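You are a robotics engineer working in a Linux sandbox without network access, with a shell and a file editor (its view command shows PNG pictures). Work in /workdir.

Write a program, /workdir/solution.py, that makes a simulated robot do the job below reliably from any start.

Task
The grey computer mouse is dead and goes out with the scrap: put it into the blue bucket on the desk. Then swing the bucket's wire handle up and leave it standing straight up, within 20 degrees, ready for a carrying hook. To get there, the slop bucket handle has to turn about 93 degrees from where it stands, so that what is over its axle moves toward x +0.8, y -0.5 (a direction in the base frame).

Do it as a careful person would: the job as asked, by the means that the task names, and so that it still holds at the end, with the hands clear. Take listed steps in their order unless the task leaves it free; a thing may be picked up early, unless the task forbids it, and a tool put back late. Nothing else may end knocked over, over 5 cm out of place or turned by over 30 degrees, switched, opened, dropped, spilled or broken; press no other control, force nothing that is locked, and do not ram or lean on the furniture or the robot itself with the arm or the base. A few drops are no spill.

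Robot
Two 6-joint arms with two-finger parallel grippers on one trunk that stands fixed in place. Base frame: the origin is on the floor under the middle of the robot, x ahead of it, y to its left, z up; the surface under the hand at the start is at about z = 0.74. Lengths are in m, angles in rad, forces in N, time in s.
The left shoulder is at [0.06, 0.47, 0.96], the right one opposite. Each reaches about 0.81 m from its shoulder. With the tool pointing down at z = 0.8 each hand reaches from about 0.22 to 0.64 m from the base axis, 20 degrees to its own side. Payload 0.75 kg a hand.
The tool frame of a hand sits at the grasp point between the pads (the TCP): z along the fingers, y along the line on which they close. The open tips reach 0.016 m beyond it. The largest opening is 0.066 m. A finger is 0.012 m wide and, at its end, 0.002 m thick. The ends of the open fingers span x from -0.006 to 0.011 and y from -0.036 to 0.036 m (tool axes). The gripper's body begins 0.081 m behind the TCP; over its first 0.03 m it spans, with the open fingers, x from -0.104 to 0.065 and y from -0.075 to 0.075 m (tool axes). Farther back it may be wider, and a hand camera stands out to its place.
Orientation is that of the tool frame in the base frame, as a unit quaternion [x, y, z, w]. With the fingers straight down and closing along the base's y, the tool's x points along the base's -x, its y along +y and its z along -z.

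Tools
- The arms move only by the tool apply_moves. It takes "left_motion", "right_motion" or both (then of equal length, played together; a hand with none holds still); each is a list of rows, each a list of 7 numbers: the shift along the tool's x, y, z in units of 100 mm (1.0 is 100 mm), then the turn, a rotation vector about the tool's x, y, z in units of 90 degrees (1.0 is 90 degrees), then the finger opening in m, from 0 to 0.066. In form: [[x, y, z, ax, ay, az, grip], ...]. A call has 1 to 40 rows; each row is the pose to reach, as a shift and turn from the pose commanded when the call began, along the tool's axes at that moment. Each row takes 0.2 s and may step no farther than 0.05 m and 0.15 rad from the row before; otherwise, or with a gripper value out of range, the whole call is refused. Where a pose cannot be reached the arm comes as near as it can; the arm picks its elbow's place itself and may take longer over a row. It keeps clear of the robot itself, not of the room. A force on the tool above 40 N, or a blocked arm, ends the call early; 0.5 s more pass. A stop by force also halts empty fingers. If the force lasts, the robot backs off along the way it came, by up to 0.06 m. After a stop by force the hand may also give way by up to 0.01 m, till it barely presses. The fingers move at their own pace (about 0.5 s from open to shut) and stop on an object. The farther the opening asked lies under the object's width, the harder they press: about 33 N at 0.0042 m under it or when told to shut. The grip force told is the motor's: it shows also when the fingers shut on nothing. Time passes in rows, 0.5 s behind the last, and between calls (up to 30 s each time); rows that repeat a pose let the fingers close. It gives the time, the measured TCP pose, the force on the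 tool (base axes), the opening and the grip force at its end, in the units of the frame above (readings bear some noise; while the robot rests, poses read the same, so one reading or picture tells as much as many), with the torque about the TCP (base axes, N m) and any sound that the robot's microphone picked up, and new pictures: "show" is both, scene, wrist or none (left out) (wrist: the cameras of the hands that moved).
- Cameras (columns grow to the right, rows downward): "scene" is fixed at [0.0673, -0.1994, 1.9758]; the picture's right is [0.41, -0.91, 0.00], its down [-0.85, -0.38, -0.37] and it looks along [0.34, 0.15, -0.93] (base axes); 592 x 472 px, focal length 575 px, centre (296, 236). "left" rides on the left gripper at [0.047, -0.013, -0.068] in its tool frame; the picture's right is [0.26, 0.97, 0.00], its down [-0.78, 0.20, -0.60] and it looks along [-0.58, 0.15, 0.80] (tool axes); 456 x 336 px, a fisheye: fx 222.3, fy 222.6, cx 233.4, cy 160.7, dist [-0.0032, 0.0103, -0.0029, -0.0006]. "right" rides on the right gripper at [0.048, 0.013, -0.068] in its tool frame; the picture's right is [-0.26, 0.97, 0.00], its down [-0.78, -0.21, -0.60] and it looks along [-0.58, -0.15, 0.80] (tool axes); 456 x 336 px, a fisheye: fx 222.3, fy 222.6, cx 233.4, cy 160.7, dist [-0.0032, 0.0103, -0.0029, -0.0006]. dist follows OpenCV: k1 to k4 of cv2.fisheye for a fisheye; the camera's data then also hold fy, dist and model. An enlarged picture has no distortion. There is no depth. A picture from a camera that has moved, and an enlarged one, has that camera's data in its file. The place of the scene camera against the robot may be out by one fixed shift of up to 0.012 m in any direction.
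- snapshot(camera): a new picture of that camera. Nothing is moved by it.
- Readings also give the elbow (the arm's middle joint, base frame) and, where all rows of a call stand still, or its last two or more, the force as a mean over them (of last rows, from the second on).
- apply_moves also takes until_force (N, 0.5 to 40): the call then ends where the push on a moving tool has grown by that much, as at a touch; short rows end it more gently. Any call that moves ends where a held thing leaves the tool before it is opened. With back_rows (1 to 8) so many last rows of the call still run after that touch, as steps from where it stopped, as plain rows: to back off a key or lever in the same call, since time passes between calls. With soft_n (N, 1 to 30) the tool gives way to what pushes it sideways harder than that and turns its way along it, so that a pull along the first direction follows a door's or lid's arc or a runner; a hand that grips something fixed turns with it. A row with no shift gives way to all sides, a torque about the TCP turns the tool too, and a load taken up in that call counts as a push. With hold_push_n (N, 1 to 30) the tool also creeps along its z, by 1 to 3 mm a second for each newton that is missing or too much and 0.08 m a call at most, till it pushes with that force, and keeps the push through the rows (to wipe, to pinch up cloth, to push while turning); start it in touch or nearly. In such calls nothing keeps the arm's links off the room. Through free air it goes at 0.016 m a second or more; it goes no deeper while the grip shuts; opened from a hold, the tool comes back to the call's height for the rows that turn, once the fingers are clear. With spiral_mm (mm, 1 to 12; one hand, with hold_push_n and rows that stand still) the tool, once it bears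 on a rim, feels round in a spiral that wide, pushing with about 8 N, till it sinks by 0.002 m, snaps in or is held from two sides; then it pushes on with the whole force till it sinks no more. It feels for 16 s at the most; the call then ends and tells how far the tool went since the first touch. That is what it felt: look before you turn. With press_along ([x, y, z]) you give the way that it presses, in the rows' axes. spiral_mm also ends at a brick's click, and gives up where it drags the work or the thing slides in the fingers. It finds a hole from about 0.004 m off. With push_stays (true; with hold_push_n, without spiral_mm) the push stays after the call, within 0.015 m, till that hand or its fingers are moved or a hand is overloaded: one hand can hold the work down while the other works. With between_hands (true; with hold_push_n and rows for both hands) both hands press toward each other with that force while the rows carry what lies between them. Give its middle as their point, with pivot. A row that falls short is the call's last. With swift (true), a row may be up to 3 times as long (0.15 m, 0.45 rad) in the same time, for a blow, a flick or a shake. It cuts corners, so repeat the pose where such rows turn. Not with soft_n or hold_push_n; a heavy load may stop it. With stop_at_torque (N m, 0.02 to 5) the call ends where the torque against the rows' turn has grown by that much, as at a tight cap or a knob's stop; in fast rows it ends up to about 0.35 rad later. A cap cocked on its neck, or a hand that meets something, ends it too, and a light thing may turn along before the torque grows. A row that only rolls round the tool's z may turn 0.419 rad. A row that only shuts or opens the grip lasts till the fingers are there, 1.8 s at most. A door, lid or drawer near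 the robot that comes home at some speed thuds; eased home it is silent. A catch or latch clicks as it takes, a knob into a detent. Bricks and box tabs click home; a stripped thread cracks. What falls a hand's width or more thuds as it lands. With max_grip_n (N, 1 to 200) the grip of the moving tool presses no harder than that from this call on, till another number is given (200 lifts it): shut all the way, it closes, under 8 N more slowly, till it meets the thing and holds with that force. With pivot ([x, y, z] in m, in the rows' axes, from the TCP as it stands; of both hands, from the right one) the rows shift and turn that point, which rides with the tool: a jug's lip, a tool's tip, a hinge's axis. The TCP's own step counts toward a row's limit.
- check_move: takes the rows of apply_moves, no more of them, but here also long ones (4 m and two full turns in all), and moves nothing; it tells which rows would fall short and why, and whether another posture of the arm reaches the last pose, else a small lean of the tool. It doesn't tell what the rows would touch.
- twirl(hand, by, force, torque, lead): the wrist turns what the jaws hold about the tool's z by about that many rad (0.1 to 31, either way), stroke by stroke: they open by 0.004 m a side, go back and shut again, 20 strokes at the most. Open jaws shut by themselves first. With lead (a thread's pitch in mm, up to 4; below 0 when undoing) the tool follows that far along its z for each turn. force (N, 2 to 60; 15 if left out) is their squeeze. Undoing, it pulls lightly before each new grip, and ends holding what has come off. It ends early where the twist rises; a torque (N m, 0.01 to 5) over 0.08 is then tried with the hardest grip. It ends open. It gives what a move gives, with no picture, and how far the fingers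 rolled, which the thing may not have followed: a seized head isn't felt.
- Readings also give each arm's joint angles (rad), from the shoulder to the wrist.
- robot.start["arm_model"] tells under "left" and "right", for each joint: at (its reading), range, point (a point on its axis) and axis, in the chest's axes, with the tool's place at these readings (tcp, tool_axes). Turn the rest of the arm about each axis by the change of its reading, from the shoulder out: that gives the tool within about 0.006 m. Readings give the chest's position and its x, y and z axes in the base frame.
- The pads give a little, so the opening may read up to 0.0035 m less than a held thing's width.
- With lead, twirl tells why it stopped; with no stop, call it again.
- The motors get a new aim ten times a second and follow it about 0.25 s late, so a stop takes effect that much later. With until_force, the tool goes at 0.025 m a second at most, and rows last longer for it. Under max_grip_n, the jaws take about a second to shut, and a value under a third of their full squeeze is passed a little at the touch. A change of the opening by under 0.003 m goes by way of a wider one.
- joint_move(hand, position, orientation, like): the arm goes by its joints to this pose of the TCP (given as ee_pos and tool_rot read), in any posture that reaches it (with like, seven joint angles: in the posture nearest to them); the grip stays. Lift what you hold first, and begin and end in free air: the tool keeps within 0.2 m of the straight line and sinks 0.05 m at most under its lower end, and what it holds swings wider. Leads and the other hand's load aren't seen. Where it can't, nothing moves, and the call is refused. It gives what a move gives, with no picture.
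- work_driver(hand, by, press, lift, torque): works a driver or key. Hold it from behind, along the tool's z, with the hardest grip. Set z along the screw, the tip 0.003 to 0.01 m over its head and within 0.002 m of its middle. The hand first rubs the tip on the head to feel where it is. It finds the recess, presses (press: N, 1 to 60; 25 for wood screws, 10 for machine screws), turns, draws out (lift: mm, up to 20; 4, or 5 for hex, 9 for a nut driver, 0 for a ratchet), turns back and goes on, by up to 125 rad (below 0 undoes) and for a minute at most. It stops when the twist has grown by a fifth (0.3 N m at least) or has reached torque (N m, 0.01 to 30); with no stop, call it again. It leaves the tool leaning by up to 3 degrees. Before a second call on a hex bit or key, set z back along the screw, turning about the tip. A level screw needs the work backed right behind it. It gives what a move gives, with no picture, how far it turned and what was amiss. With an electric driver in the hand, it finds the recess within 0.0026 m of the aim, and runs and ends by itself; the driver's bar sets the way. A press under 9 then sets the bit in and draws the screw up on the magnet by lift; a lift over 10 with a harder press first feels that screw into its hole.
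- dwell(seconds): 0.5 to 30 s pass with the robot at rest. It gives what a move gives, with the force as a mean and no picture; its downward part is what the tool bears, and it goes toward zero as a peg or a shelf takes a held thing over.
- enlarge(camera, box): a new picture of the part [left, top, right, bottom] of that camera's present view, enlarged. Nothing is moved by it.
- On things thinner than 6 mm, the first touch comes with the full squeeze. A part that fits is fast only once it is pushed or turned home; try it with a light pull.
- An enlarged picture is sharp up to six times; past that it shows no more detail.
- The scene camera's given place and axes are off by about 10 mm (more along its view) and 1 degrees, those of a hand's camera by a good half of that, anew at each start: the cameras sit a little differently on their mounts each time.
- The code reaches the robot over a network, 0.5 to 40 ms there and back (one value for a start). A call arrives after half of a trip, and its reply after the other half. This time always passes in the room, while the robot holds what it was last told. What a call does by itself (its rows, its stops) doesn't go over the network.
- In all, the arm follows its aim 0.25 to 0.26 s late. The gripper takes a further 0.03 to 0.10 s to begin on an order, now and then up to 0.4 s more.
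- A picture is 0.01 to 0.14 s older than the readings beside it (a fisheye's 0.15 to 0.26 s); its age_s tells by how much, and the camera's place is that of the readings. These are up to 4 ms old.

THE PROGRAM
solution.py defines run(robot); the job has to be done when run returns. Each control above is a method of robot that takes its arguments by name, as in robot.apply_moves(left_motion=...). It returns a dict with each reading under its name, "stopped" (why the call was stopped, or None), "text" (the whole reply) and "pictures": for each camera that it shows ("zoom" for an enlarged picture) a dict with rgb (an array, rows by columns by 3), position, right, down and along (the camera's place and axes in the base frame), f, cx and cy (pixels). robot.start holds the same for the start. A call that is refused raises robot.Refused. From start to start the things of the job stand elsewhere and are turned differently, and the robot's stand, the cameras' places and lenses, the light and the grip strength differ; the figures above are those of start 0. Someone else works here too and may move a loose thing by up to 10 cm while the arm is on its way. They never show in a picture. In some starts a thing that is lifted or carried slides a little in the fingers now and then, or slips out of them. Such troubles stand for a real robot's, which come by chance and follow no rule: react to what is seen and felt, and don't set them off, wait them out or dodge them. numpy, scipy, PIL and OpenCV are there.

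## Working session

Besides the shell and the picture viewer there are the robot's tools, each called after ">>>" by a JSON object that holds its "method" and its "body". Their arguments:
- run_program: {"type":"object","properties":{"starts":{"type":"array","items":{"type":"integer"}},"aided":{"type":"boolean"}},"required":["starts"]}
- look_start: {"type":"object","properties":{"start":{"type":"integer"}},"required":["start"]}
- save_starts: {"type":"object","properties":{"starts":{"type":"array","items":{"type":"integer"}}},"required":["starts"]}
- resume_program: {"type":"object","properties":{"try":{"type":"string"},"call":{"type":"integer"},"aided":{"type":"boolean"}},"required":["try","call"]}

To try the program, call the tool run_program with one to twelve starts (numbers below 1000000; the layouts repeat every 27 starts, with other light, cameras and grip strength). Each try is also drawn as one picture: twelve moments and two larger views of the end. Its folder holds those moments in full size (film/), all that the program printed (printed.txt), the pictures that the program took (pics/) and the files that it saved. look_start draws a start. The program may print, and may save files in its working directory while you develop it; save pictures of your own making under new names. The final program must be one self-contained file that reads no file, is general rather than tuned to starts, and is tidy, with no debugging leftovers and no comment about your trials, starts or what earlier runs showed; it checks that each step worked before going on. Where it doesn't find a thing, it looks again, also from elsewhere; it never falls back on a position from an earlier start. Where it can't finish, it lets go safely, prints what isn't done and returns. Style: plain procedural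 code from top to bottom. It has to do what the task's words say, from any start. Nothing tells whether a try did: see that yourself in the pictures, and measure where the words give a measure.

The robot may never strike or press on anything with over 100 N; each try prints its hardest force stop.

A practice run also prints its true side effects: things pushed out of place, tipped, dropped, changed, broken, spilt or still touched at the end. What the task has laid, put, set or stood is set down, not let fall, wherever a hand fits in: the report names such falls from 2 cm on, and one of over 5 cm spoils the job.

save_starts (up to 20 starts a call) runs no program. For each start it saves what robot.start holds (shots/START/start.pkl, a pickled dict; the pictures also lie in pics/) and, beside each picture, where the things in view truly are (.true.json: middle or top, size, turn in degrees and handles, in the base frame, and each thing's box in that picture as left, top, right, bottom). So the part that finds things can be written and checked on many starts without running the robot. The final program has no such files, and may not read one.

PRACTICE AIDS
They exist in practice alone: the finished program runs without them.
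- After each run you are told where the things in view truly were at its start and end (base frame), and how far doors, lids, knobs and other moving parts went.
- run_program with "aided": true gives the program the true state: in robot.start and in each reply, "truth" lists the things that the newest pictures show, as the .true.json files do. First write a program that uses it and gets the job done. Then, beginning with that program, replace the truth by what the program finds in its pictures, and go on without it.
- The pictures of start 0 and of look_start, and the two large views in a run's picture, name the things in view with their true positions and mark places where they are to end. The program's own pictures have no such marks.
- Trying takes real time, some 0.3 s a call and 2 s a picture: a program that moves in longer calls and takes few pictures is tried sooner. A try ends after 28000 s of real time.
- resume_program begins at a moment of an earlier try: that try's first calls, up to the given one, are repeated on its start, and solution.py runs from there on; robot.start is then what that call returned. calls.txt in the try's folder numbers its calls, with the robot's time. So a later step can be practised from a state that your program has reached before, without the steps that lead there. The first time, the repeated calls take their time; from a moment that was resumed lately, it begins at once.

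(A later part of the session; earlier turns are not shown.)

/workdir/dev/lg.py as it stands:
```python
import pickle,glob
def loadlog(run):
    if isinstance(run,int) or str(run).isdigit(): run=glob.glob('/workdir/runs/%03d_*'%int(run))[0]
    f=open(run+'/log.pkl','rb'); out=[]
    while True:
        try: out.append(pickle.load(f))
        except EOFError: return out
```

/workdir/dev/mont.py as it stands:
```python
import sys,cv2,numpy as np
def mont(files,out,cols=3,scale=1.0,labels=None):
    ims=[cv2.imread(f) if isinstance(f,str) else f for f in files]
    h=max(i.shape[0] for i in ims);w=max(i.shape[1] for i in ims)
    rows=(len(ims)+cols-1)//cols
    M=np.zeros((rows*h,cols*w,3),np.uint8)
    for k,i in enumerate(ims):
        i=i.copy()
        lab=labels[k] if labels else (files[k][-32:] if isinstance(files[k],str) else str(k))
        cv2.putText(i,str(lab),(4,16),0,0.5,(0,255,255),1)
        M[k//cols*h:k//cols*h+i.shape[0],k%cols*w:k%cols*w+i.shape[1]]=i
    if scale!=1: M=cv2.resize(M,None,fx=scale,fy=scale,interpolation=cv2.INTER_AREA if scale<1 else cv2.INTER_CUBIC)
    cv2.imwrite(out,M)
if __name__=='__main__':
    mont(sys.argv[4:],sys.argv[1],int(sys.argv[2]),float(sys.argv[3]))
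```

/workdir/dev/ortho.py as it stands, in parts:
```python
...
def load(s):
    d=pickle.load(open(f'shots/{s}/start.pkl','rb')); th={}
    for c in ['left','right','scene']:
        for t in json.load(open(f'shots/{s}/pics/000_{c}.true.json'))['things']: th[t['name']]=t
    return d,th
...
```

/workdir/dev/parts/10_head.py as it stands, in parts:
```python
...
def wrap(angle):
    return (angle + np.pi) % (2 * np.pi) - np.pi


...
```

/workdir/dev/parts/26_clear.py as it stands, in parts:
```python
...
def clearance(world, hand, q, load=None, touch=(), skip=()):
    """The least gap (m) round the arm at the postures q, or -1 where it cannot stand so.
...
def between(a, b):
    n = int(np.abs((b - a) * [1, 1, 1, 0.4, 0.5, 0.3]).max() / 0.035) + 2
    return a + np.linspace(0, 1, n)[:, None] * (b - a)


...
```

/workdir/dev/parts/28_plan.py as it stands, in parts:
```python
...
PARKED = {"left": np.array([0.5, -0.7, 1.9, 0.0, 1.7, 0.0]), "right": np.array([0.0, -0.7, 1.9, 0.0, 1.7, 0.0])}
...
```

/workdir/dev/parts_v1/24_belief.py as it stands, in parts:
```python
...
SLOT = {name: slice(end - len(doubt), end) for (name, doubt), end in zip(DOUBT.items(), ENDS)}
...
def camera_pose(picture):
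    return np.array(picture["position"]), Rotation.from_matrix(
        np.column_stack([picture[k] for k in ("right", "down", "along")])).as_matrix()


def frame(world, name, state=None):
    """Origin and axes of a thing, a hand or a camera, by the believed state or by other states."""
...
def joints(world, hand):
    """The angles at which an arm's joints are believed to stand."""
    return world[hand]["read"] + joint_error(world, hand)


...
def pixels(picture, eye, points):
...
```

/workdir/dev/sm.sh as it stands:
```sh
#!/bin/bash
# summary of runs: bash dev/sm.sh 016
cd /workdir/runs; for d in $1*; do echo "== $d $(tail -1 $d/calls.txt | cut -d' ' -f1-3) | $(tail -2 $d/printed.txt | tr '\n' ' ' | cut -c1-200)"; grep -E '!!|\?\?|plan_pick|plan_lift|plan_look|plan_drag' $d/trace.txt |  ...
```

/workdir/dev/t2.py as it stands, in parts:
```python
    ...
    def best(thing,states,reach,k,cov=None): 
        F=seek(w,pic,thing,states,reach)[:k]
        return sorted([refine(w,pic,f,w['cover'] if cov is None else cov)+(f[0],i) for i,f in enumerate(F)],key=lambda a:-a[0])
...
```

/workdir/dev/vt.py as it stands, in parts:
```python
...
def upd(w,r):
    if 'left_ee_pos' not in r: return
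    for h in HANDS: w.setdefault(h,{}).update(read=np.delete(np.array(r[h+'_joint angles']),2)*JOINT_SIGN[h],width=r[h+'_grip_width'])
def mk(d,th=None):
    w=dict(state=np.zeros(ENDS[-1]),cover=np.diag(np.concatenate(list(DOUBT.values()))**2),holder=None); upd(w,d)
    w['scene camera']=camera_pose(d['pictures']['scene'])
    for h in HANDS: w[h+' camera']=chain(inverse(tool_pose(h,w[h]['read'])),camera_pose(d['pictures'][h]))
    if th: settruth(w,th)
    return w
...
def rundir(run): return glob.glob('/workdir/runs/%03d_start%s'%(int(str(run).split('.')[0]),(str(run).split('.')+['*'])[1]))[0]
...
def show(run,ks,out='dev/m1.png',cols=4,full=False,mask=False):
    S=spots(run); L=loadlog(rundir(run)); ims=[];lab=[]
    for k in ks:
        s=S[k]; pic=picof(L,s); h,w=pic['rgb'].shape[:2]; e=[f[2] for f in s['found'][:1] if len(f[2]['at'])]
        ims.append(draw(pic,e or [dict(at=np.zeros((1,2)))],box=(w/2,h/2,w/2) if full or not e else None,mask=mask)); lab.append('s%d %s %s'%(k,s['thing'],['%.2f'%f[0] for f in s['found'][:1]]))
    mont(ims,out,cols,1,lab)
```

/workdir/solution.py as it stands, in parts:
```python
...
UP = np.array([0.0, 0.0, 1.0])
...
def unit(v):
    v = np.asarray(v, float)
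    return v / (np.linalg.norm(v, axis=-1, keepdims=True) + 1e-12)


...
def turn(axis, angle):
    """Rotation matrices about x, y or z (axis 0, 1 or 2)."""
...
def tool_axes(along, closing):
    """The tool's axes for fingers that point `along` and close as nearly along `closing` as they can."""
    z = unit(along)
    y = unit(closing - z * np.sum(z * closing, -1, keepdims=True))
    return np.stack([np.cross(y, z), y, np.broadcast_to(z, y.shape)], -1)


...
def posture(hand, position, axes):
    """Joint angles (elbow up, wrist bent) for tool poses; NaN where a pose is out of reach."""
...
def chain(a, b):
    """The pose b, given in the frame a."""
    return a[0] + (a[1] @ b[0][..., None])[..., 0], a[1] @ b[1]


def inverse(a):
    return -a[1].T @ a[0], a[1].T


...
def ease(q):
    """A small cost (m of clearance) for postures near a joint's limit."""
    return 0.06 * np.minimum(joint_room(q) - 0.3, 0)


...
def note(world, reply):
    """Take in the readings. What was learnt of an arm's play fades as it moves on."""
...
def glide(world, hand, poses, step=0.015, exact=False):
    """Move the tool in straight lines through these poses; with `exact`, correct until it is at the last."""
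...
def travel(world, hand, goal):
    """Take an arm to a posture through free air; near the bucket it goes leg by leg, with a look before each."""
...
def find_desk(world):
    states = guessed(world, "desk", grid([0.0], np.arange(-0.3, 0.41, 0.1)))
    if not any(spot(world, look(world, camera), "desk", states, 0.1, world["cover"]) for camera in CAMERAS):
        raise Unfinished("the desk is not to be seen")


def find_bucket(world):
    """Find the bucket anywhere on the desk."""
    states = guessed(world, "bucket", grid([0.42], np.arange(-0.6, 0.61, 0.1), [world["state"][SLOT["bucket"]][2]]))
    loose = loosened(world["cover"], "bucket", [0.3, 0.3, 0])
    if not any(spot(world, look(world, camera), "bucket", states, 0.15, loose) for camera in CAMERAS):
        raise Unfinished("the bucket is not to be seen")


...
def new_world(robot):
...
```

```bash
cd /workdir; bash dev/sm.sh 016; head -20 runs/016_start14/trace.txt | cut -c1-220
```

```text
== 016_start14 10 10.5 s | The arms are not parked (the right arm finds no free way back). Not done: put the mouse into the bucket and stand the handle up (the right arm finds no free way back). 
 ?? travel failed right [ 0. -0.7 1.9 0. 1.7 0. ]
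 ?? travel failed right [ 0. -0.7 1.9 0. 1.7 0. ]
#6 5.8 survey>park>back_off><genexpr>>glide r 6 [ 0.297 -0.468 1.163] F [ 9 1 10] w 0.0662 !! stopped in row 4 (right hand): the force on the tool passed its limit at 43 
 ?? glide failed right
#7 7.0 survey>park>back_off><genexpr>>glide r 5 [ 0.293 -0.467 1.169] F [7 0 7] w 0.0662 !! stopped in row 4 (right hand): the force on the tool passed its limit at 40 N 
 ?? glide failed right
 ?? travel failed right [ 0. -0.7 1.9 0. 1.7 0. ]
#8 8.1 survey>park>back_off><genexpr>>glide r 6 [ 0.292 -0.466 1.171] F [12 1 9] w 0.0662 !! stopped in row 3 (right hand): the force on the tool passed its limit at 41 N
 ?? glide failed right
#9 9.3 survey>park>back_off><genexpr>>glide r 5 [ 0.288 -0.465 1.178] F [3 0 6] w 0.0662 !! the right wrist leant on something, up to 36 N | hardest press of base, trunk 
 ?? glide failed right
 ?? travel failed right [ 0. -0.7 1.9 0. 1.7 0. ]
 ?? glide failed right
#10 10.5 survey>park>back_off><genexpr>>glide r 5 [ 0.283 -0.465 1.181] F [ 4 -1 -2] w 0.0662 !! the right wrist leant on something, up to 41 N | hardest press of base, t
 ?? glide failed right
 ?? travel failed right [ 0. -0.7 1.9 0. 1.7 0. ]
 ?? travel failed right [ 0. -0.7 1.9 0. 1.7 0. ]
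 ?? glide failed right
 ?? glide failed right
 ?? travel failed right [ 0. -0.7 1.9 0. 1.7 0. ]
 ?? glide failed right
 ?? glide failed right
 ?? travel failed right [ 0. -0.7 1.9 0. 1.7 0. ]
 ?? glide failed right
 ?? glide failed right
== 016_start25 360 496.6 s | Not done: put the mouse into the bucket and stand the handle up (the mouse would not go into the bucket). 
 plan_pick -0.008 right tilt -12 side -0.1 [ 0.357 -0.206 0.741] 1.3s
 plan_pick 0.014 left tilt 40 side -1.0 [0.451 0.204 0.741] 1.7s
#61 92.8 set_down>travel l 8 [ 0.292 -0.214 0.937] F [-4 14 0] w 0.0002 !! stopped in row 8 (left hand): the held thing left the tool
 ?? travel failed left [-0.792 0.395 2.229 1.845 0.366 -2.312]
 plan_pick 0.001 right tilt -16 side -0.5 [ 0.363 -0.201 0.741] 1.7s
 plan_pick 0.013 left tilt 43 side -0.9 [0.48 0.233 0.741] 1.9s
 plan_pick 0.027 left tilt 40 side -0.1 None 0.3s
 s56 left mouse ?? MISS [0.28, 0.28, 0.26, 0.23, 'n136/181'] [0.48 0.235 0.76 2.961 0.004] err [-0.006 0.004 0.001 -0.006 0.004] 0.4s
 plan_pick 0.027 left tilt 40 side -1.0 None 0.3s
 s67 left mouse ?? MISS [0.26, 0.24, 0.22, 0.17, 'n154/187'] [0.48 0.23 0.761 2.966 0.009] err [-0.006 -0.001 0.002 -0.001 0.009] 0.3s
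 plan_pick 0.027 left tilt 40 side -1.0 None 0.3s
 s78 left mouse ?? MISS [0.24, 0.24, 0.19, 0.19, 'n152/185'] [0.48 0.231 0.761 2.967 0.009] err [-0.006 -0. 0.002 -0. 0.009] 0.3s
 plan_pick 0.028 left tilt 40 side -1.0 None 0.3s
 s89 left mouse ?? MISS [0.24, 0.19, 0.18, 0.12, 'n147/183'] [0.48 0.231 0.761 2.967 0.009] err [-0.006 -0. 0.002 -0. 0.009] 0.3s
 plan_pick 0.028 left tilt 40 side -1.0 None 0.3s
 s100 left mouse ?? MISS [0.23, 0.23, 0.19, 0.19, 'n141/184'] [0.48 0.231 0.761 2.967 0.009] err [-0.006 0. 0.002 -0. 0.009] 0.3s
 plan_pick 0.028 left tilt 40 side -1.0 None 0.3s
 s111 left mouse ?? MISS [0.24, 0.23, 0.23, 0.14, 'n146/208'] [0.48 0.231 0.761 2.967 0.008] err [-0.006 0. 0.002 0. 0.008] 0.3s
 plan_pick 0.028 left tilt 40 side -1.0 None 0.3s
 s122 left mouse ?? MISS [0.26, 0.26, 0.23, 0.2, 'n123/200'] [0.48 0.232 0.761 2.968 0.007] err [-0.006 0.001 0.002 0.001 0.007] 0.3s
 plan_pick 0.028 left tilt 40 side -1.0 None 0.3s
 s133 left mouse ?? MISS [0.24, 0.23, 0.21, 0.2, 'n147/183'] [0.479 0.232 0.761 2.967 0.008] err [-0.007 0.001 0.002 0. 0.008] 0.3s
== 016_start7 210 322.5 s | The mouse lies in the bucket and the handle stands upright. 
 plan_pick 0.020 right tilt -42 side -0.2 [ 0.37 -0.138 0.741] 1.1s
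 plan_pick 0.038 left tilt 35 side -0.9 None 0.4s
 plan_lift 0.012 left [29 39 32 -2 5 -4 21 -2] 2.3s
 s42 left handle ?? MISS [0.18, 0.14, 0.14, 0.0, 'n42/124'] [0.271] err [-1.059] 0.1s
 s44 scene handle ?? MISS [0.26, 0.25, 0.23, 0.22, 'n79/124'] [0.271] err [-1.061] 0.1s
 plan_lift 0.007 left [38 52 31 -3 9 18 26 9] 2.2s
 s56 left handle ?? MISS [0.29, 0.23, 0.22, 0.2, 'n26/124'] [0.345] err [0.398] 0.1s
 plan_lift 0.007 left [40 39 37 1 1 2 43 -2] 2.2s
 s70 left handle ?? MISS [0.22, 0.19, 0.13, 0.0, 'n63/124'] [0.36] err [-0.928] 0.1s
 s72 scene handle ?? MISS [0.32, 0.26, 0.26, 0.17, 'n82/124'] [0.36] err [-0.93] 0.1s
 plan_lift 0.012 right [-13 40 -49 196 -7 -13 -40 181] 2.3s
 ?? glide failed right
 plan_lift 0.016 right [-14 45 -45 192 -17 2 -36 169] 2.2s
== 016_start8 138 233.3 s | Not done: stand the handle up (the bucket's handle is not to be seen). 
 plan_pick 0.010 right tilt -46 side -0.3 [ 0.395 -0.024 0.741] 1.1s
 plan_pick 0.043 left tilt 4 side -0.4 None 0.4s
 plan_lift 0.021 left [ 14 27 47 1 2 -5 33 -12] 2.3s
 s31 left handle ?? MISS [0.13, 'n103/124'] [1.319] err [1.372] 0.0s
 s33 scene handle ?? MISS [0.0, 'n9/124'] [1.319] err [1.371] 0.0s
 s36 scene handle ?? MISS [0.32, 'n124/124'] [1.431] err [1.484] 0.0s
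 plan_lift 0.018 left [ 15 28 46 -6 21 -12 17 -7] 2.3s
 s41 left handle ?? MISS [0.18, 'n102/124'] [1.298] err [1.35] 0.0s
 s43 scene handle ?? MISS [0.0, 'n9/124'] [1.297] err [1.35] 0.0s
 plan_lift 0.012 left [35 36 22 0 9 0 12 -5] 2.2s
 s49 left handle ?? MISS [0.15, 'n57/124'] [1.306] err [1.358] 0.0s
 s53 left handle ?? MISS [0.24, 0.19, 'n42/124'] [-0.027] err [0.025] 0.1s
 s57 left handle ?? MISS [0.19, 0.11, 0.09, 0.07, 'n38/124'] [-0.028] err [0.024] 0.1s
 s58 scene bucket ?? MISS [0.23, 0.23, 0.23, 0.14, 'n162/169'] [0.48 0.312 0.636] err [-0.007 0.015 0.758] 0.2s
 s59 scene handle ?? MISS [0.23, 0.21, 0.2, 0.2, 'n39/124'] [-0.028] err [0.024] 0.1s
 s62 scene handle ?? MISS [0.32, 'n124/124'] [1.431] err [1.484] 0.0s
 s64 scene handle ?? MISS [0.29, 'n124/124'] [1.431] err [1.484] 0.0s
 plan_lookout 0.082 left [0.482 0.323 1.035]
 s66 left handle ?? MISS [0.23, 'n111/124'] [1.431] err [1.484] 0.0s
 plan_lookout 0.082 left [0.483 0.324 1.035]
 s68 left handle ?? MISS [0.13, 'n93/124'] [1.71] err [1.763] 0.0s
   s1 scene desk ok [0.57, 0.52, 0.27, 'n213/339'] [-0.014  0.197] err [-0.014 -0.003] 0.2s
   s2 scene bucket ok [0.64, 0.64, 0.05, 'n117/117'] [0.427 0.256 0.   ] err [-0.014 -0.01   0.89 ] 0.2s
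#5 4.7 survey>park>travel  l 9 [0.217 0.557 1.142] F [ 7  3 10] w 0.066 
      dq [ 18  -2   2 -10  -2   7] lead [-15 -10   4   6  -2 -12] mm [-1  1  0] lev 0.15
   ?? travel failed right [ 0.  -0.7  1.9  0.   1.7  0. ]
   ?? travel failed right [ 0.  -0.7  1.9  0.   1.7  0. ]
#6 5.8 survey>park>back_off><genexpr>>glide  r 6 [ 0.297 -0.468  1.163] F [ 9  1 10] w 0.0662 !! stopped in row 4 (right hand): the force on the tool passed its limit at 43 N (the readings are from after the stop); the c
      dq [  2 -27 151   9 -76   3] lead [0 0 0 0 0 0] mm [ -3   2 -35] lev 0.24
   ?? glide failed right
#7 7.0 survey>park>back_off><genexpr>>glide  r 5 [ 0.293 -0.467  1.169] F [7 0 7] w 0.0662 !! stopped in row 4 (right hand): the force on the tool passed its limit at 40 N (the readings are from after the stop); the comm
      dq [  1 -12  66   5 -15   2] lead [0 0 0 0 0 0] mm [ -5   1 -15] lev 0.25
   ?? glide failed right
   ?? travel failed right [ 0.  -0.7  1.9  0.   1.7  0. ]
#8 8.1 survey>park>back_off><genexpr>>glide  r 6 [ 0.292 -0.466  1.171] F [12  1  9] w 0.0662 !! stopped in row 3 (right hand): the force on the tool passed its limit at 41 N (the readings are from after the stop); the c
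      dq [  4 -38 176   3 -91   3] lead [0 0 0 0 0 0] mm [ -4   2 -37] lev 0.25
   ?? glide failed right
#9 9.3 survey>park>back_off><genexpr>>glide  r 5 [ 0.288 -0.465  1.178] F [3 0 6] w 0.0662 !! the right wrist leant on something, up to 36 N | hardest press of base, trunk or arm so far: 35 N | stopped in row 4 (right ha
      dq [ -3 -17  67   4 -11  -8] lead [0 0 0 0 0 0] mm [ -7   0 -13] lev 0.26
   ?? glide failed right
   ?? travel failed right [ 0.  -0.7  1.9  0.   1.7  0. ]
```

View /workdir/runs/016_start14/film.png

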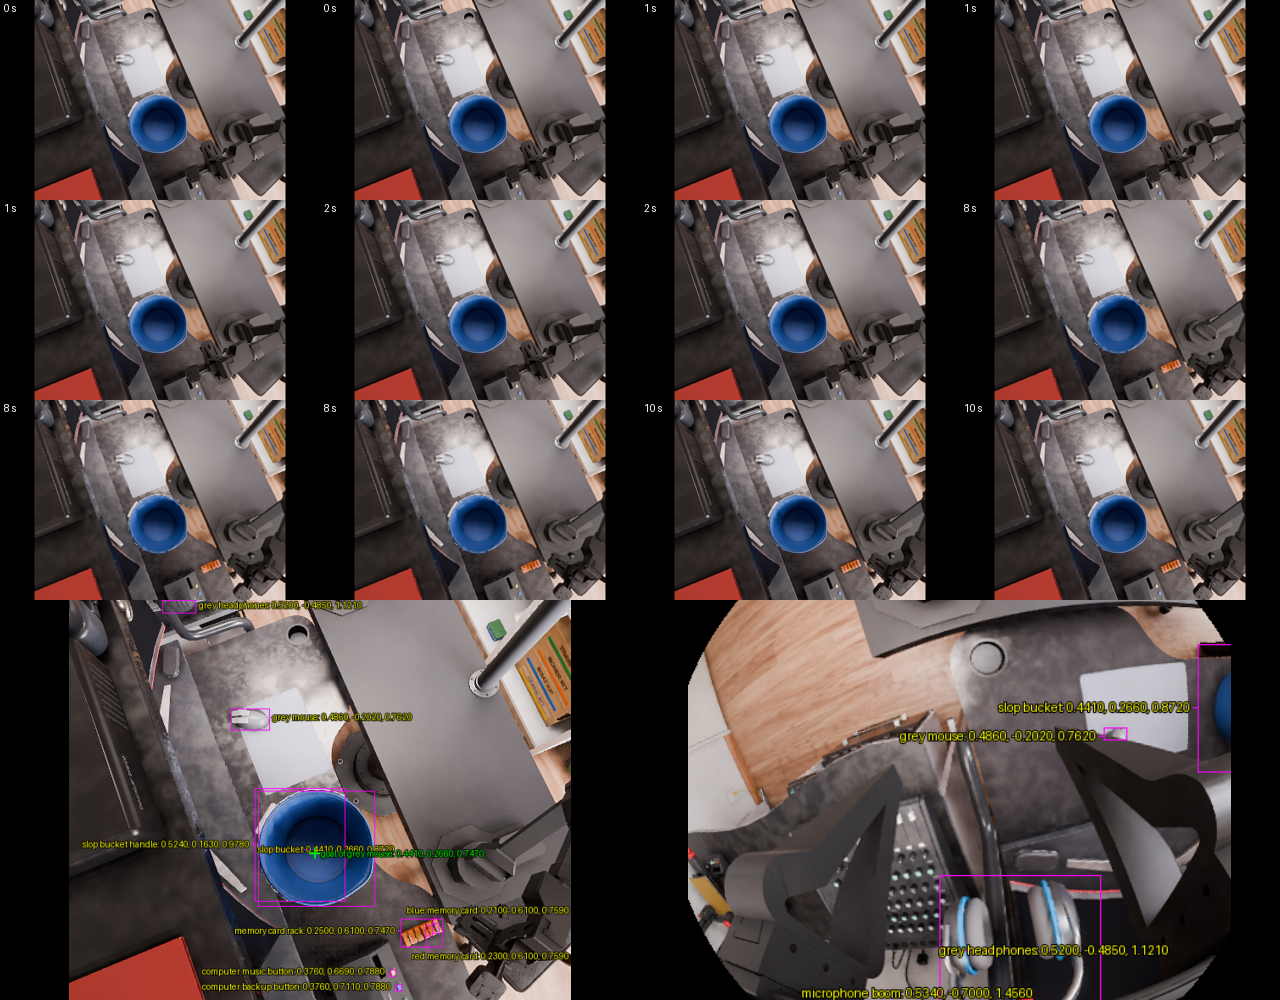

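```bash
cd /workdir; cat > /tmp/a.py <<'EOF'
exec(open('dev/vt.py').read())
np.set_printoptions(precision=3)
import json
seen=set()
for s in range(27):
    d,th=load(s); w=mk(d,th)
    for k in th:
        if 'micro' in k and k not in seen: seen.add(k); print(s,w['state'][SLOT['desk']],th[k])
    b=w['state'][SLOT['bucket']]; m=frame(w,'mouse')[0]
    print(s,w['state'][SLOT['desk']],'b',b[:2],int(np.degrees(wrap(b[2]))),'m',m[:2],clearance(w,'right',between(joints(w,'right'),PARKED['right']))[::2])
EOF
python3 /tmp/a.py; head -12 runs/016_start8/trace.txt | cut -c1-200
```

```text
0 [0. 0.] b [0.457 0.096] 148 m [ 0.49  -0.398] [0.069 0.074 0.078 0.082 0.084 0.087]
1 [0. 0.] b [0.477 0.128] -74 m [ 0.55  -0.398] [0.069 0.074 0.078 0.082 0.084 0.087]
2 [0.  0.1] b [0.46  0.124] 104 m [ 0.544 -0.298] [0.02  0.032 0.046 0.058 0.059 0.061]
3 [0.  0.1] b [0.465 0.178] 63 m [ 0.542 -0.298] [0.02  0.032 0.046 0.058 0.059 0.061]
4 [0.  0.1] b [0.462 0.189] 178 m [ 0.552 -0.298] [0.02  0.032 0.046 0.058 0.059 0.061]
5 [0.  0.1] b [0.422 0.085] 86 m [ 0.512 -0.32 ] [0.02  0.032 0.046 0.058 0.059 0.061]
6 [0.   0.05] b [0.468 0.095] -59 m [ 0.558 -0.348] [0.063 0.07  0.078 0.082 0.084 0.087]
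7 [0.   0.05] b [0.435 0.165] 22 m [ 0.543 -0.348] [0.063 0.07  0.078 0.082 0.084 0.087]
8 [0.  0.2] {'name': 'microphone', 'centre': [0.396, -0.52, 1.338], 'handles': [[0.392, -0.515, 1.334]], 'moves': 'turns', 'axis': [0.0, 0.0, 1.0], 'pivot': [0.42, -0.565, 1.415], 'now': 0.0, 'shut_open': [0.0, 80.0], 'box': [587, 300, 592, 316]}
8 [0.  0.2] b [0.483 0.277] -9 m [ 0.555 -0.198] [-0.021 -0.021 -0.021 -0.021 -0.017 -0.001]
9 [0.  0.1] b [0.433 0.125] -108 m [ 0.512 -0.326] [0.019 0.032 0.045 0.058 0.059 0.061]
10 [0.  0.1] b [0.444 0.285] 90 m [ 0.512 -0.107] [0.02  0.032 0.045 0.058 0.059 0.061]
11 [0. 0.] b [0.463 0.089] -157 m [ 0.549 -0.398] [0.069 0.074 0.078 0.082 0.084 0.087]
12 [-0.05  0.25] b [0.413 0.466] 95 m [0.462 0.036] [-0.034 -0.034 -0.018 -0.021 -0.021]
13 [0. 0.] b [0.461 0.122] 49 m [ 0.539 -0.398] [0.069 0.074 0.078 0.082 0.084 0.087]
14 [0.  0.2] {'name': 'microphone boom', 'centre': [0.534, -0.7, 1.456], 'handles': [[0.485, -0.643, 1.488]], 'moves': 'turns', 'axis': [0.0, 0.0, 1.0], 'pivot': [0.61, -0.755, 1.24], 'now': 0.0, 'shut_open': [0.0, 70.0]}
14 [0.  0.2] b [0.441 0.266] -51 m [ 0.488 -0.198] [-0.021 -0.021 -0.021 -0.021 -0.017 -0.001]
15 [0.  0.1] b [0.443 0.152] 173 m [ 0.483 -0.298] [0.02  0.032 0.045 0.058 0.059 0.061]
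16 [0.   0.05] b [0.474 0.119] -45 m [ 0.512 -0.331] [0.063 0.07  0.078 0.082 0.084 0.087]
17 [0. 0.] b [0.474 0.104] -154 m [ 0.543 -0.398] [0.069 0.074 0.078 0.082 0.084 0.087]
18 [0. 0.] b [0.46  0.085] -114 m [ 0.555 -0.398] [0.069 0.074 0.078 0.082 0.084 0.087]
19 [0.  0.1] b [0.419 0.119] 104 m [ 0.512 -0.326] [0.019 0.032 0.045 0.058 0.059 0.061]
20 [0.  0.1] b [0.465 0.134] -108 m [ 0.482 -0.298] [0.02  0.032 0.046 0.058 0.059 0.061]
21 [0.   0.05] b [0.438 0.107] 136 m [ 0.555 -0.348] [0.063 0.07  0.078 0.082 0.084 0.087]
22 [0. 0.] b [0.444 0.073] 43 m [ 0.486 -0.398] [0.069 0.074 0.078 0.082 0.084 0.087]
23 [0.   0.05] b [0.477 0.099] 134 m [ 0.512 -0.373] [0.063 0.07  0.078 0.082 0.084 0.087]
24 [0.  0.2] b [0.483 0.268] -110 m [ 0.557 -0.198] [-0.021 -0.021 -0.021 -0.021 -0.017 -0.001]
25 [0. 0.] b [0.459 0.029] -178 m [ 0.481 -0.398] [0.069 0.074 0.078 0.082 0.084 0.087]
26 [0.  0.2] b [0.432 0.297] 0 m [ 0.556 -0.198] [-0.021 -0.021 -0.021 -0.021 -0.017 -0.001]
   s1 scene desk ok [0.61, 0.61, 0.6, 'n273/339'] [-0.002  0.195] err [-0.002 -0.005] 0.2s
   s2 scene bucket ok [0.68, 0.67, 0.66, 'n161/161'] [0.479 0.27  0.   ] err [-0.004 -0.007  0.157] 0.2s
#5 4.8 survey>park>travel  l 9 [0.217 0.556 1.143] F [ 8  2 11] w 0.0659 
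      dq [ 10  -2  -1 -10   5  -2] lead [ -7 -10   7  10  -9  -3] mm [-1 -1  0] lev 0.15
#6 8.0 survey>park>travel  r 13 [ 0.238 -0.469  1.144] F [0 2 9] w 0.066 
      dq [  2 -12   2   2  -2   0] lead [-5 15  4  2 -2 -5] mm [-2  1  2] lev 0.15
   s3 scene bucket ok [0.79, 0.79, 0.79, 0.79, 'n161/161'] [0.479 0.271 0.   ] err [-0.004 -0.006  0.158] 0.2s
   s4 scene handle ok [0.36, 'n124/124'] [1.31] err [1.362] 0.0s
   s6 scene mouse ok [0.67, 0.67, 0.67, 0.19, 'n232/232'] [ 0.551 -0.205  0.761 -0.501  0.005] err [-0.002 -0.003 -0.001 -0.013  0.005] 0.3s
   plan_pick 0.010 right tilt -46 side -0.3 [ 0.395 -0.024  0.741] 1.1s
#13 24.1 pick>travel  r 39 [ 0.524 -0.187  0.823] F [-12 -12   5] w 0.066 
      dq [ -1   6  -3  -4   6 -10] lead [  4  -3  -3   0 -10   5] mm [ 1 -2 -1] lev 0.50
```

```bash
cd /workdir; cat > /tmp/a.py <<'EOF'
import json,glob
for s in range(40):
    for f in sorted(glob.glob(f'shots/{s}/pics/*.true.json')):
        j=json.load(open(f)); j=j if isinstance(j,list) else j.get('things',j)
        for t in j:
            if t['name']=='microphone': print(s,f.split('_')[-1][:5],t['centre'],t.get('box'),t.get('size'))
EOF
python3 /tmp/a.py
```

```text
8 left. [0.396, -0.52, 1.338] None None
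8 right [0.396, -0.52, 1.338] None None
8 scene [0.396, -0.52, 1.338] [587, 300, 592, 316] None
24 left. [0.396, -0.52, 1.338] None None
24 right [0.396, -0.52, 1.338] None None
24 scene [0.396, -0.52, 1.338] [0, 252, 7, 274] None
```

```bash
cd /workdir; cat > dev/x_mic.py <<'EOF'
def _run(robot):
    world=new_world(robot); find_desk(world); find_bucket(world)
    mic=frame(world,'desk')[0]+[.396,-.72,1.338]
    def aimcam(hand,eye,at,closing):
        cam=world[hand+' camera']; best=None
        for a in np.radians(np.arange(0,360,15)):
            z=unit(at-eye); R=tool_axes(z,np.cross(UP+[.01,0,0],z))@turn(2,a)
            p,r=chain((eye,R),inverse(cam)); q=posture(hand,p,r)
            c=min(clearance(world,hand,q[None])[0],.04)+ease(q)-0.002*np.abs(q-joints(world,hand)).sum()
            if np.isfinite(c) and (best is None or c>best[0]): best=c,q
        dbg('aim',best); return travel(world,hand,best[1])
    aimcam('left',np.array([.3,.15,1.33]),mic-[.05,0,0],None)
    note(world,robot.dwell(seconds=.5)); robot.snapshot(camera='left'); robot.enlarge(camera='left',box=[233-70,161-70,233+70,161+70])
    p,r=frame(world,'right'); glide(world,'right',[(p+[-.04,0,-.03],r),(p+[-.07,0,-.08],r)])
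    note(world,robot.dwell(seconds=.5)); robot.enlarge(camera='left',box=[233-70,161-70,233+70,161+70])
    for eye in ([.33,-.25,1.05],):
        aimcam('right',np.array(eye),mic,None)
        note(world,robot.dwell(seconds=.5)); robot.enlarge(camera='right',box=[233-120,161-120,233+120,161+120])
    aimcam('left',np.array([.05,-.1,1.36]),mic,None)
    note(world,robot.dwell(seconds=.5)); robot.enlarge(camera='left',box=[233-90,161-90,233+90,161+90])
EOF
cat dev/parts/*.py dev/spy.py dev/x_mic.py > solution.py
```

```text
(no output)
```

>>> {"method": "run_program", "body": {"starts": [12], "aided": true}}

```text
start 12: the program ran to its end; ended at 18 s after 16 calls; force stops 0; side effects: none; picture: runs/017_start12/film.png
truly, at the start (base frame, m): grey mouse middle [0.46, 0.032, 0.762], turned -118.0 degrees; slop bucket middle [0.413, 0.466, 0.872], turned -174.0 degrees; slop bucket handle middle [0.398, 0.598, 0.978], turned to 93.0 degrees (shut 93.0, open -93.0); grey headphones middle [0.47, -0.435, 1.121], turned -90.0 degrees; channel one fader middle [0.442, -0.605, 0.802], slid to -0.0 (shut 0.0, open 0.055); channel one pan knob middle [0.53, -0.605, 0.822], turned to 120.0 degrees (shut 0.0, open 240.0); channel two pan knob middle [0.53, -0.635, 0.822], turned to 120.0 degrees (shut 0.0, open 240.0); channel one send knob middle [0.572, -0.605, 0.83], turned to -0.0 degrees (shut 0.0, open 240.0); channel three pan knob middle [0.53, -0.665, 0.822], turned to 120.0 degrees (shut 0.0, open 240.0); channel two send knob middle [0.572, -0.635, 0.83], turned to -0.0 degrees (shut 0.0, open 240.0); channel three send knob middle [0.572, -0.665, 0.83], turned to -0.0 degrees (shut 0.0, open 240.0); channel one bass knob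 middle [0.614, -0.605, 0.838], turned to 120.0 degrees (shut 0.0, open 240.0); channel two bass knob middle [0.614, -0.635, 0.838], turned to 120.0 degrees (shut 0.0, open 240.0); channel four send knob middle [0.572, -0.695, 0.83], turned to -0.0 degrees (shut 0.0, open 240.0); channel three bass knob middle [0.614, -0.665, 0.838], turned to 120.0 degrees (shut 0.0, open 240.0); channel one middle knob middle [0.656, -0.605, 0.846], turned to 120.0 degrees (shut 0.0, open 240.0)
truly, at the end (base frame, m): grey mouse middle [0.46, 0.032, 0.762], turned -118.0 degrees; slop bucket middle [0.413, 0.466, 0.872], turned -174.0 degrees; slop bucket handle middle [0.398, 0.598, 0.978], turned to 93.0 degrees (shut 93.0, open -93.0); grey headphones middle [0.47, -0.435, 1.121], turned -90.0 degrees; channel one fader middle [0.442, -0.605, 0.802], slid to -0.0 (shut 0.0, open 0.055); channel two fader middle [0.442, -0.635, 0.802], slid to -0.0 (shut 0.0, open 0.055); channel three fader middle [0.458, -0.665, 0.805], slid to 0.017 (shut 0.0, open 0.055); channel one pan knob middle [0.53, -0.605, 0.822], turned to 120.0 degrees (shut 0.0, open 240.0); channel two pan knob middle [0.53, -0.635, 0.822], turned to 120.0 degrees (shut 0.0, open 240.0); channel three pan knob middle [0.53, -0.665, 0.822], turned to 120.0 degrees (shut 0.0, open 240.0); microphone middle [0.346, -0.47, 1.338], turned to 0.0 degrees (shut 0.0, open 80.0); channel one send knob middle [0.572, -0.605, 0.83], turned to -0.0 degrees (shut 0.0, open 240.0); channel four pan knob middle [0.53, -0.695, 0.822], turned to 120.0 degrees (shut 0.0, open 240.0); channel two send knob middle [0.572, -0.635, 0.83], turned to -0.0 degrees (shut 0.0, open 240.0); channel three send knob middle [0.572, -0.665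, 0.83], turned to -0.0 degrees (shut 0.0, open 240.0); channel seven fader middle [0.452, -0.785, 0.804], slid to 0.0104 (shut 0.0, open 0.055)
truly, parts that move: slop bucket handle turns from 93 (shut) to -93 (open) degrees: 93 at the start, 93 to 93 on the way, 93 at the end; channel one fader slides from 0 (shut) to 55 (open) mm: -0 at the start, -0 to -0 on the way, -0 at the end; channel one pan knob turns from 0 (shut) to 240 (open) degrees: 120 at the start, 120 to 120 on the way, 120 at the end; channel two pan knob turns from 0 (shut) to 240 (open) degrees: 120 at the start, 120 to 120 on the way, 120 at the end; channel one send knob turns from 0 (shut) to 240 (open) degrees: -0 at the start, -0 to -0 on the way, -0 at the end; channel three pan knob turns from 0 (shut) to 240 (open) degrees: 120 at the start, 120 to 120 on the way, 120 at the end; channel two send knob turns from 0 (shut) to 240 (open) degrees: -0 at the start, -0 to -0 on the way, -0 at the end; channel three send knob turns from 0 (shut) to 240 (open) degrees: -0 at the start, -0 to -0 on the way, -0 at the end
```

```bash
cd /workdir; grep -v dq runs/017_start12/trace.txt | cut -c1-180; cat > /tmp/a.py <<'EOF'
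exec(open('dev/vt.py').read())
L=loadlog(rundir('17.12')); ims=[]
w=mk(L[0][3])
for n,name,kw,r,st in L:
    upd(w,r)
    if name=='enlarge':
        p=r['pictures']['zoom']; im=np.ascontiguousarray((255*(p['rgb'][...,::-1]/255)**.6).astype(np.uint8)); eye=camera_pose(p)
        pts=np.array([[.346,-.47,1.338],[.37,-.515,1.415],[.56,-.705,1.24],[.47,-.435,1.121],frame(w,'right')[0]])
        for u in pixels(p,eye,pts): cv2.drawMarker(im,(int(u[0]),int(u[1])),(0,0,255),0,9)
        ims.append(im); print(n,im.shape,eye[0],p['f'])
mont(ims,'dev/m1.png',2,1,None)
EOF
python3 /tmp/a.py
```

```text
   s1 scene desk ok [0.52, 0.51, 0.2, 'n231/339'] [-0.053  0.228] err [-0.003 -0.022] 0.2s
   s2 scene bucket ok [0.53, 0.53, 0.53, 'n117/117'] [ 0.408  0.449 -0.   ] err [-0.005 -0.017 -1.676] 0.2s
aim (np.float64(0.03346092825435064), array([-0.604,  0.27 ,  1.086, -1.744,  1.565, -0.17 ]))
#5 7.4 _run>aimcam>travel  l 22 [0.298 0.068 1.33 ] F [-14  12 -10] w 0.066 
#9 10.9 _run>glide  r 10 [ 0.23  -0.47   0.959] F [9 0 5] w 0.066 
aim (np.float64(-1.0305461227661603), array([ 1.085,  0.232,  2.19 , -1.744,  2.154,  2.829]))
   ?? travel failed right [ 1.085  0.232  2.19  -1.744  2.154  2.829]
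aim (np.float64(0.027292359453772203), array([-1.484,  0.453,  0.561, -0.153,  0.595, -1.215]))
#14 17.0 _run>aimcam>travel  l 17 [ 0.095 -0.17   1.352] F [ -1  27 -19] w 0.066 
8 (456, 456, 3) [0.301  0.1513 1.3294] 675.1
11 (456, 456, 3) [0.3011 0.1511 1.3297] 675.1
13 (456, 456, 3) [ 0.1816 -0.457   1.0262] 337.3
16 (456, 456, 3) [ 0.0466 -0.1023  1.3566] 500.3
```

View /workdir/dev/m1.png

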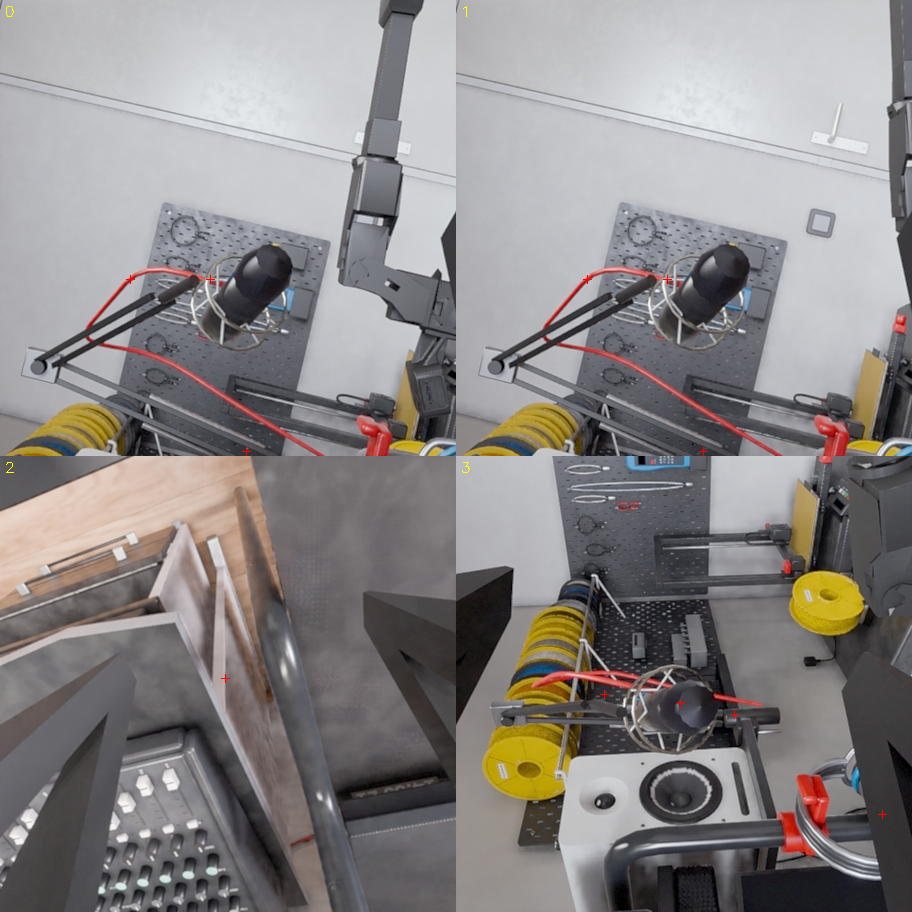

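```bash
cd /workdir; grep -E "left mouse" runs/016_start25/trace.txt | sed -n 8,16p | cut -c1-150; cat > /tmp/a.py <<'EOF'
exec(open('dev/vt.py').read())
show('16.25',[54,55,56],full=True,cols=3,out='/tmp/a.png')
show('16.8',[4,31,66],full=True,cols=3,out='/tmp/b.png')
show('16.7',[42,44,56],full=True,cols=3,out='/tmp/c.png')
cv2.imwrite('dev/m1.png',np.vstack([cv2.imread('/tmp/%s.png'%k)[30:-30] for k in 'abc']))
EOF
python3 /tmp/a.py; grep -v dq runs/016_start7/trace.txt | sed -n '/plan_lift/,$p' | cut -c1-170 | head -24
```

```text
   s54 left mouse ok [0.56, 0.56, 0.56, 0.18, 'n223/223'] [0.479 0.235 0.761 2.961 0.001] err [-0.007  0.004  0.002 -0.006  0.001] 0.4s
   s55 left mouse ok [0.59, 0.59, 0.34, 0.2, 'n201/201'] [0.48  0.235 0.76  2.961 0.004] err [-0.006  0.004  0.001 -0.006  0.004] 0.4s
   s56 left mouse ?? MISS [0.28, 0.28, 0.26, 0.23, 'n136/181'] [0.48  0.235 0.76  2.961 0.004] err [-0.006  0.004  0.001 -0.006  0.004] 0.4s
   s65 left mouse ok [0.6, 0.59, 0.59, 0.07, 'n216/216'] [0.479 0.229 0.761 2.967 0.009] err [-0.007 -0.002  0.002 -0.     0.009] 0.4s
   s66 left mouse ok [0.61, 0.6, 0.22, 0.2, 'n199/199'] [0.48  0.23  0.761 2.966 0.009] err [-0.006 -0.001  0.002 -0.001  0.009] 0.4s
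   s67 left mouse ?? MISS [0.26, 0.24, 0.22, 0.17, 'n154/187'] [0.48  0.23  0.761 2.966 0.009] err [-0.006 -0.001  0.002 -0.001  0.009] 0.3s
   s76 left mouse ok [0.61, 0.6, 0.6, 0.18, 'n225/225'] [0.48  0.23  0.761 2.967 0.009] err [-0.006 -0.001  0.002  0.     0.009] 0.4s
   s77 left mouse ok [0.59, 0.58, 0.58, 0.21, 'n199/199'] [0.48  0.231 0.761 2.967 0.009] err [-0.006 -0.     0.002 -0.     0.009] 0.3s
   s78 left mouse ?? MISS [0.24, 0.24, 0.19, 0.19, 'n152/185'] [0.48  0.231 0.761 2.967 0.009] err [-0.006 -0.     0.002 -0.     0.009] 0.3s
   plan_lift 0.012 left [29 39 32 -2  5 -4 21 -2] 2.3s
#92 135.4 swing_handle>scoop>travel  l 22 [0.446 0.414 1.075] F [-14  -1  -5] w 0.066 
   s34 scene bucket ok [0.61, 0.6, 0.6, 0.59, 'n133/133'] [0.432 0.16  0.381] err [-0.003 -0.005 -0.003] 0.2s
#95 139.3 swing_handle>scoop>travel  l 11 [0.504 0.337 1.032] F [-7  1  1] w 0.066 
   s35 left bucket ok [0.68, 0.65, 0.63, 0.57, 'n143/185'] [0.432 0.161 0.382] err [-0.003 -0.004 -0.002] 0.2s
   s36 left handle ok [0.63, 'n65/124'] [-0.053] err [-0.001] 0.0s
#98 143.0 swing_handle>scoop>glide  l 10 [0.507 0.267 0.996] F [3 2 6] w 0.066 
   s37 left bucket ok [0.73, 0.71, 0.7, 0.67, 'n131/186'] [0.434 0.16  0.365] err [-0.001 -0.005 -0.019] 0.1s
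   s38 left handle ok [0.79, 0.79, 'n61/124'] [-0.053] err [-0.001] 0.1s
#101 145.6 swing_handle>scoop>glide  l 4 [0.506 0.265 0.994] F [-16   2  -2] w 0.066 
#102 148.1 swing_handle>scoop>glide  l 10 [0.508 0.265 1.045] F [  0  -1 -10] w 0.066 
   s39 left bucket ok [0.75, 0.64, 0.63, 0.63, 'n144/182'] [0.434 0.159 0.359] err [ 0.001 -0.004 -0.025] 0.2s
   s40 left handle ok [0.74, 0.74, 0.45, 0.18, 'n80/124'] [0.27] err [0.005] 0.1s
#105 153.7 swing_handle>glide  l 19 [0.442 0.182 1.122] F [-19  11 -13] w 0.066 
   s41 left bucket ok [0.79, 0.78, 0.77, 0.76, 'n71/117'] [0.443 0.132 0.361] err [ 0.001 -0.004  0.204] 0.1s
   s42 left handle ?? MISS [0.18, 0.14, 0.14, 0.0, 'n42/124'] [0.271] err [-1.059] 0.1s
   s43 scene bucket ok [0.68, 0.68, 0.67, 0.67, 'n115/133'] [0.442 0.131 0.36 ] err [-0.    -0.005  0.202] 0.2s
   s44 scene handle ?? MISS [0.26, 0.25, 0.23, 0.22, 'n79/124'] [0.271] err [-1.061] 0.1s
#110 158.2 swing_handle>back_off><genexpr>>glide  l 7 [0.451 0.211 1.173] F [-21   8 -17] w 0.066 
   s45 scene bucket ok [0.64, 0.64, 0.63, 'n128/133'] [0.442 0.132 0.358] err [-0.    -0.004  0.201] 0.2s
#113 164.9 survey>park>travel  l 25 [0.209 0.559 1.139] F [ 7  3 10] w 0.066 
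   s46 scene bucket ok [0.68, 0.68, 0.67, 0.67, 'n131/131'] [0.442 0.131 0.359] err [-0.    -0.005  0.202] 0.2s
   s47 scene handle ok [0.7, 'n62/124'] [-0.067] err [-0.015] 0.0s
   plan_lift 0.007 left [38 52 31 -3  9 18 26  9] 2.2s
```

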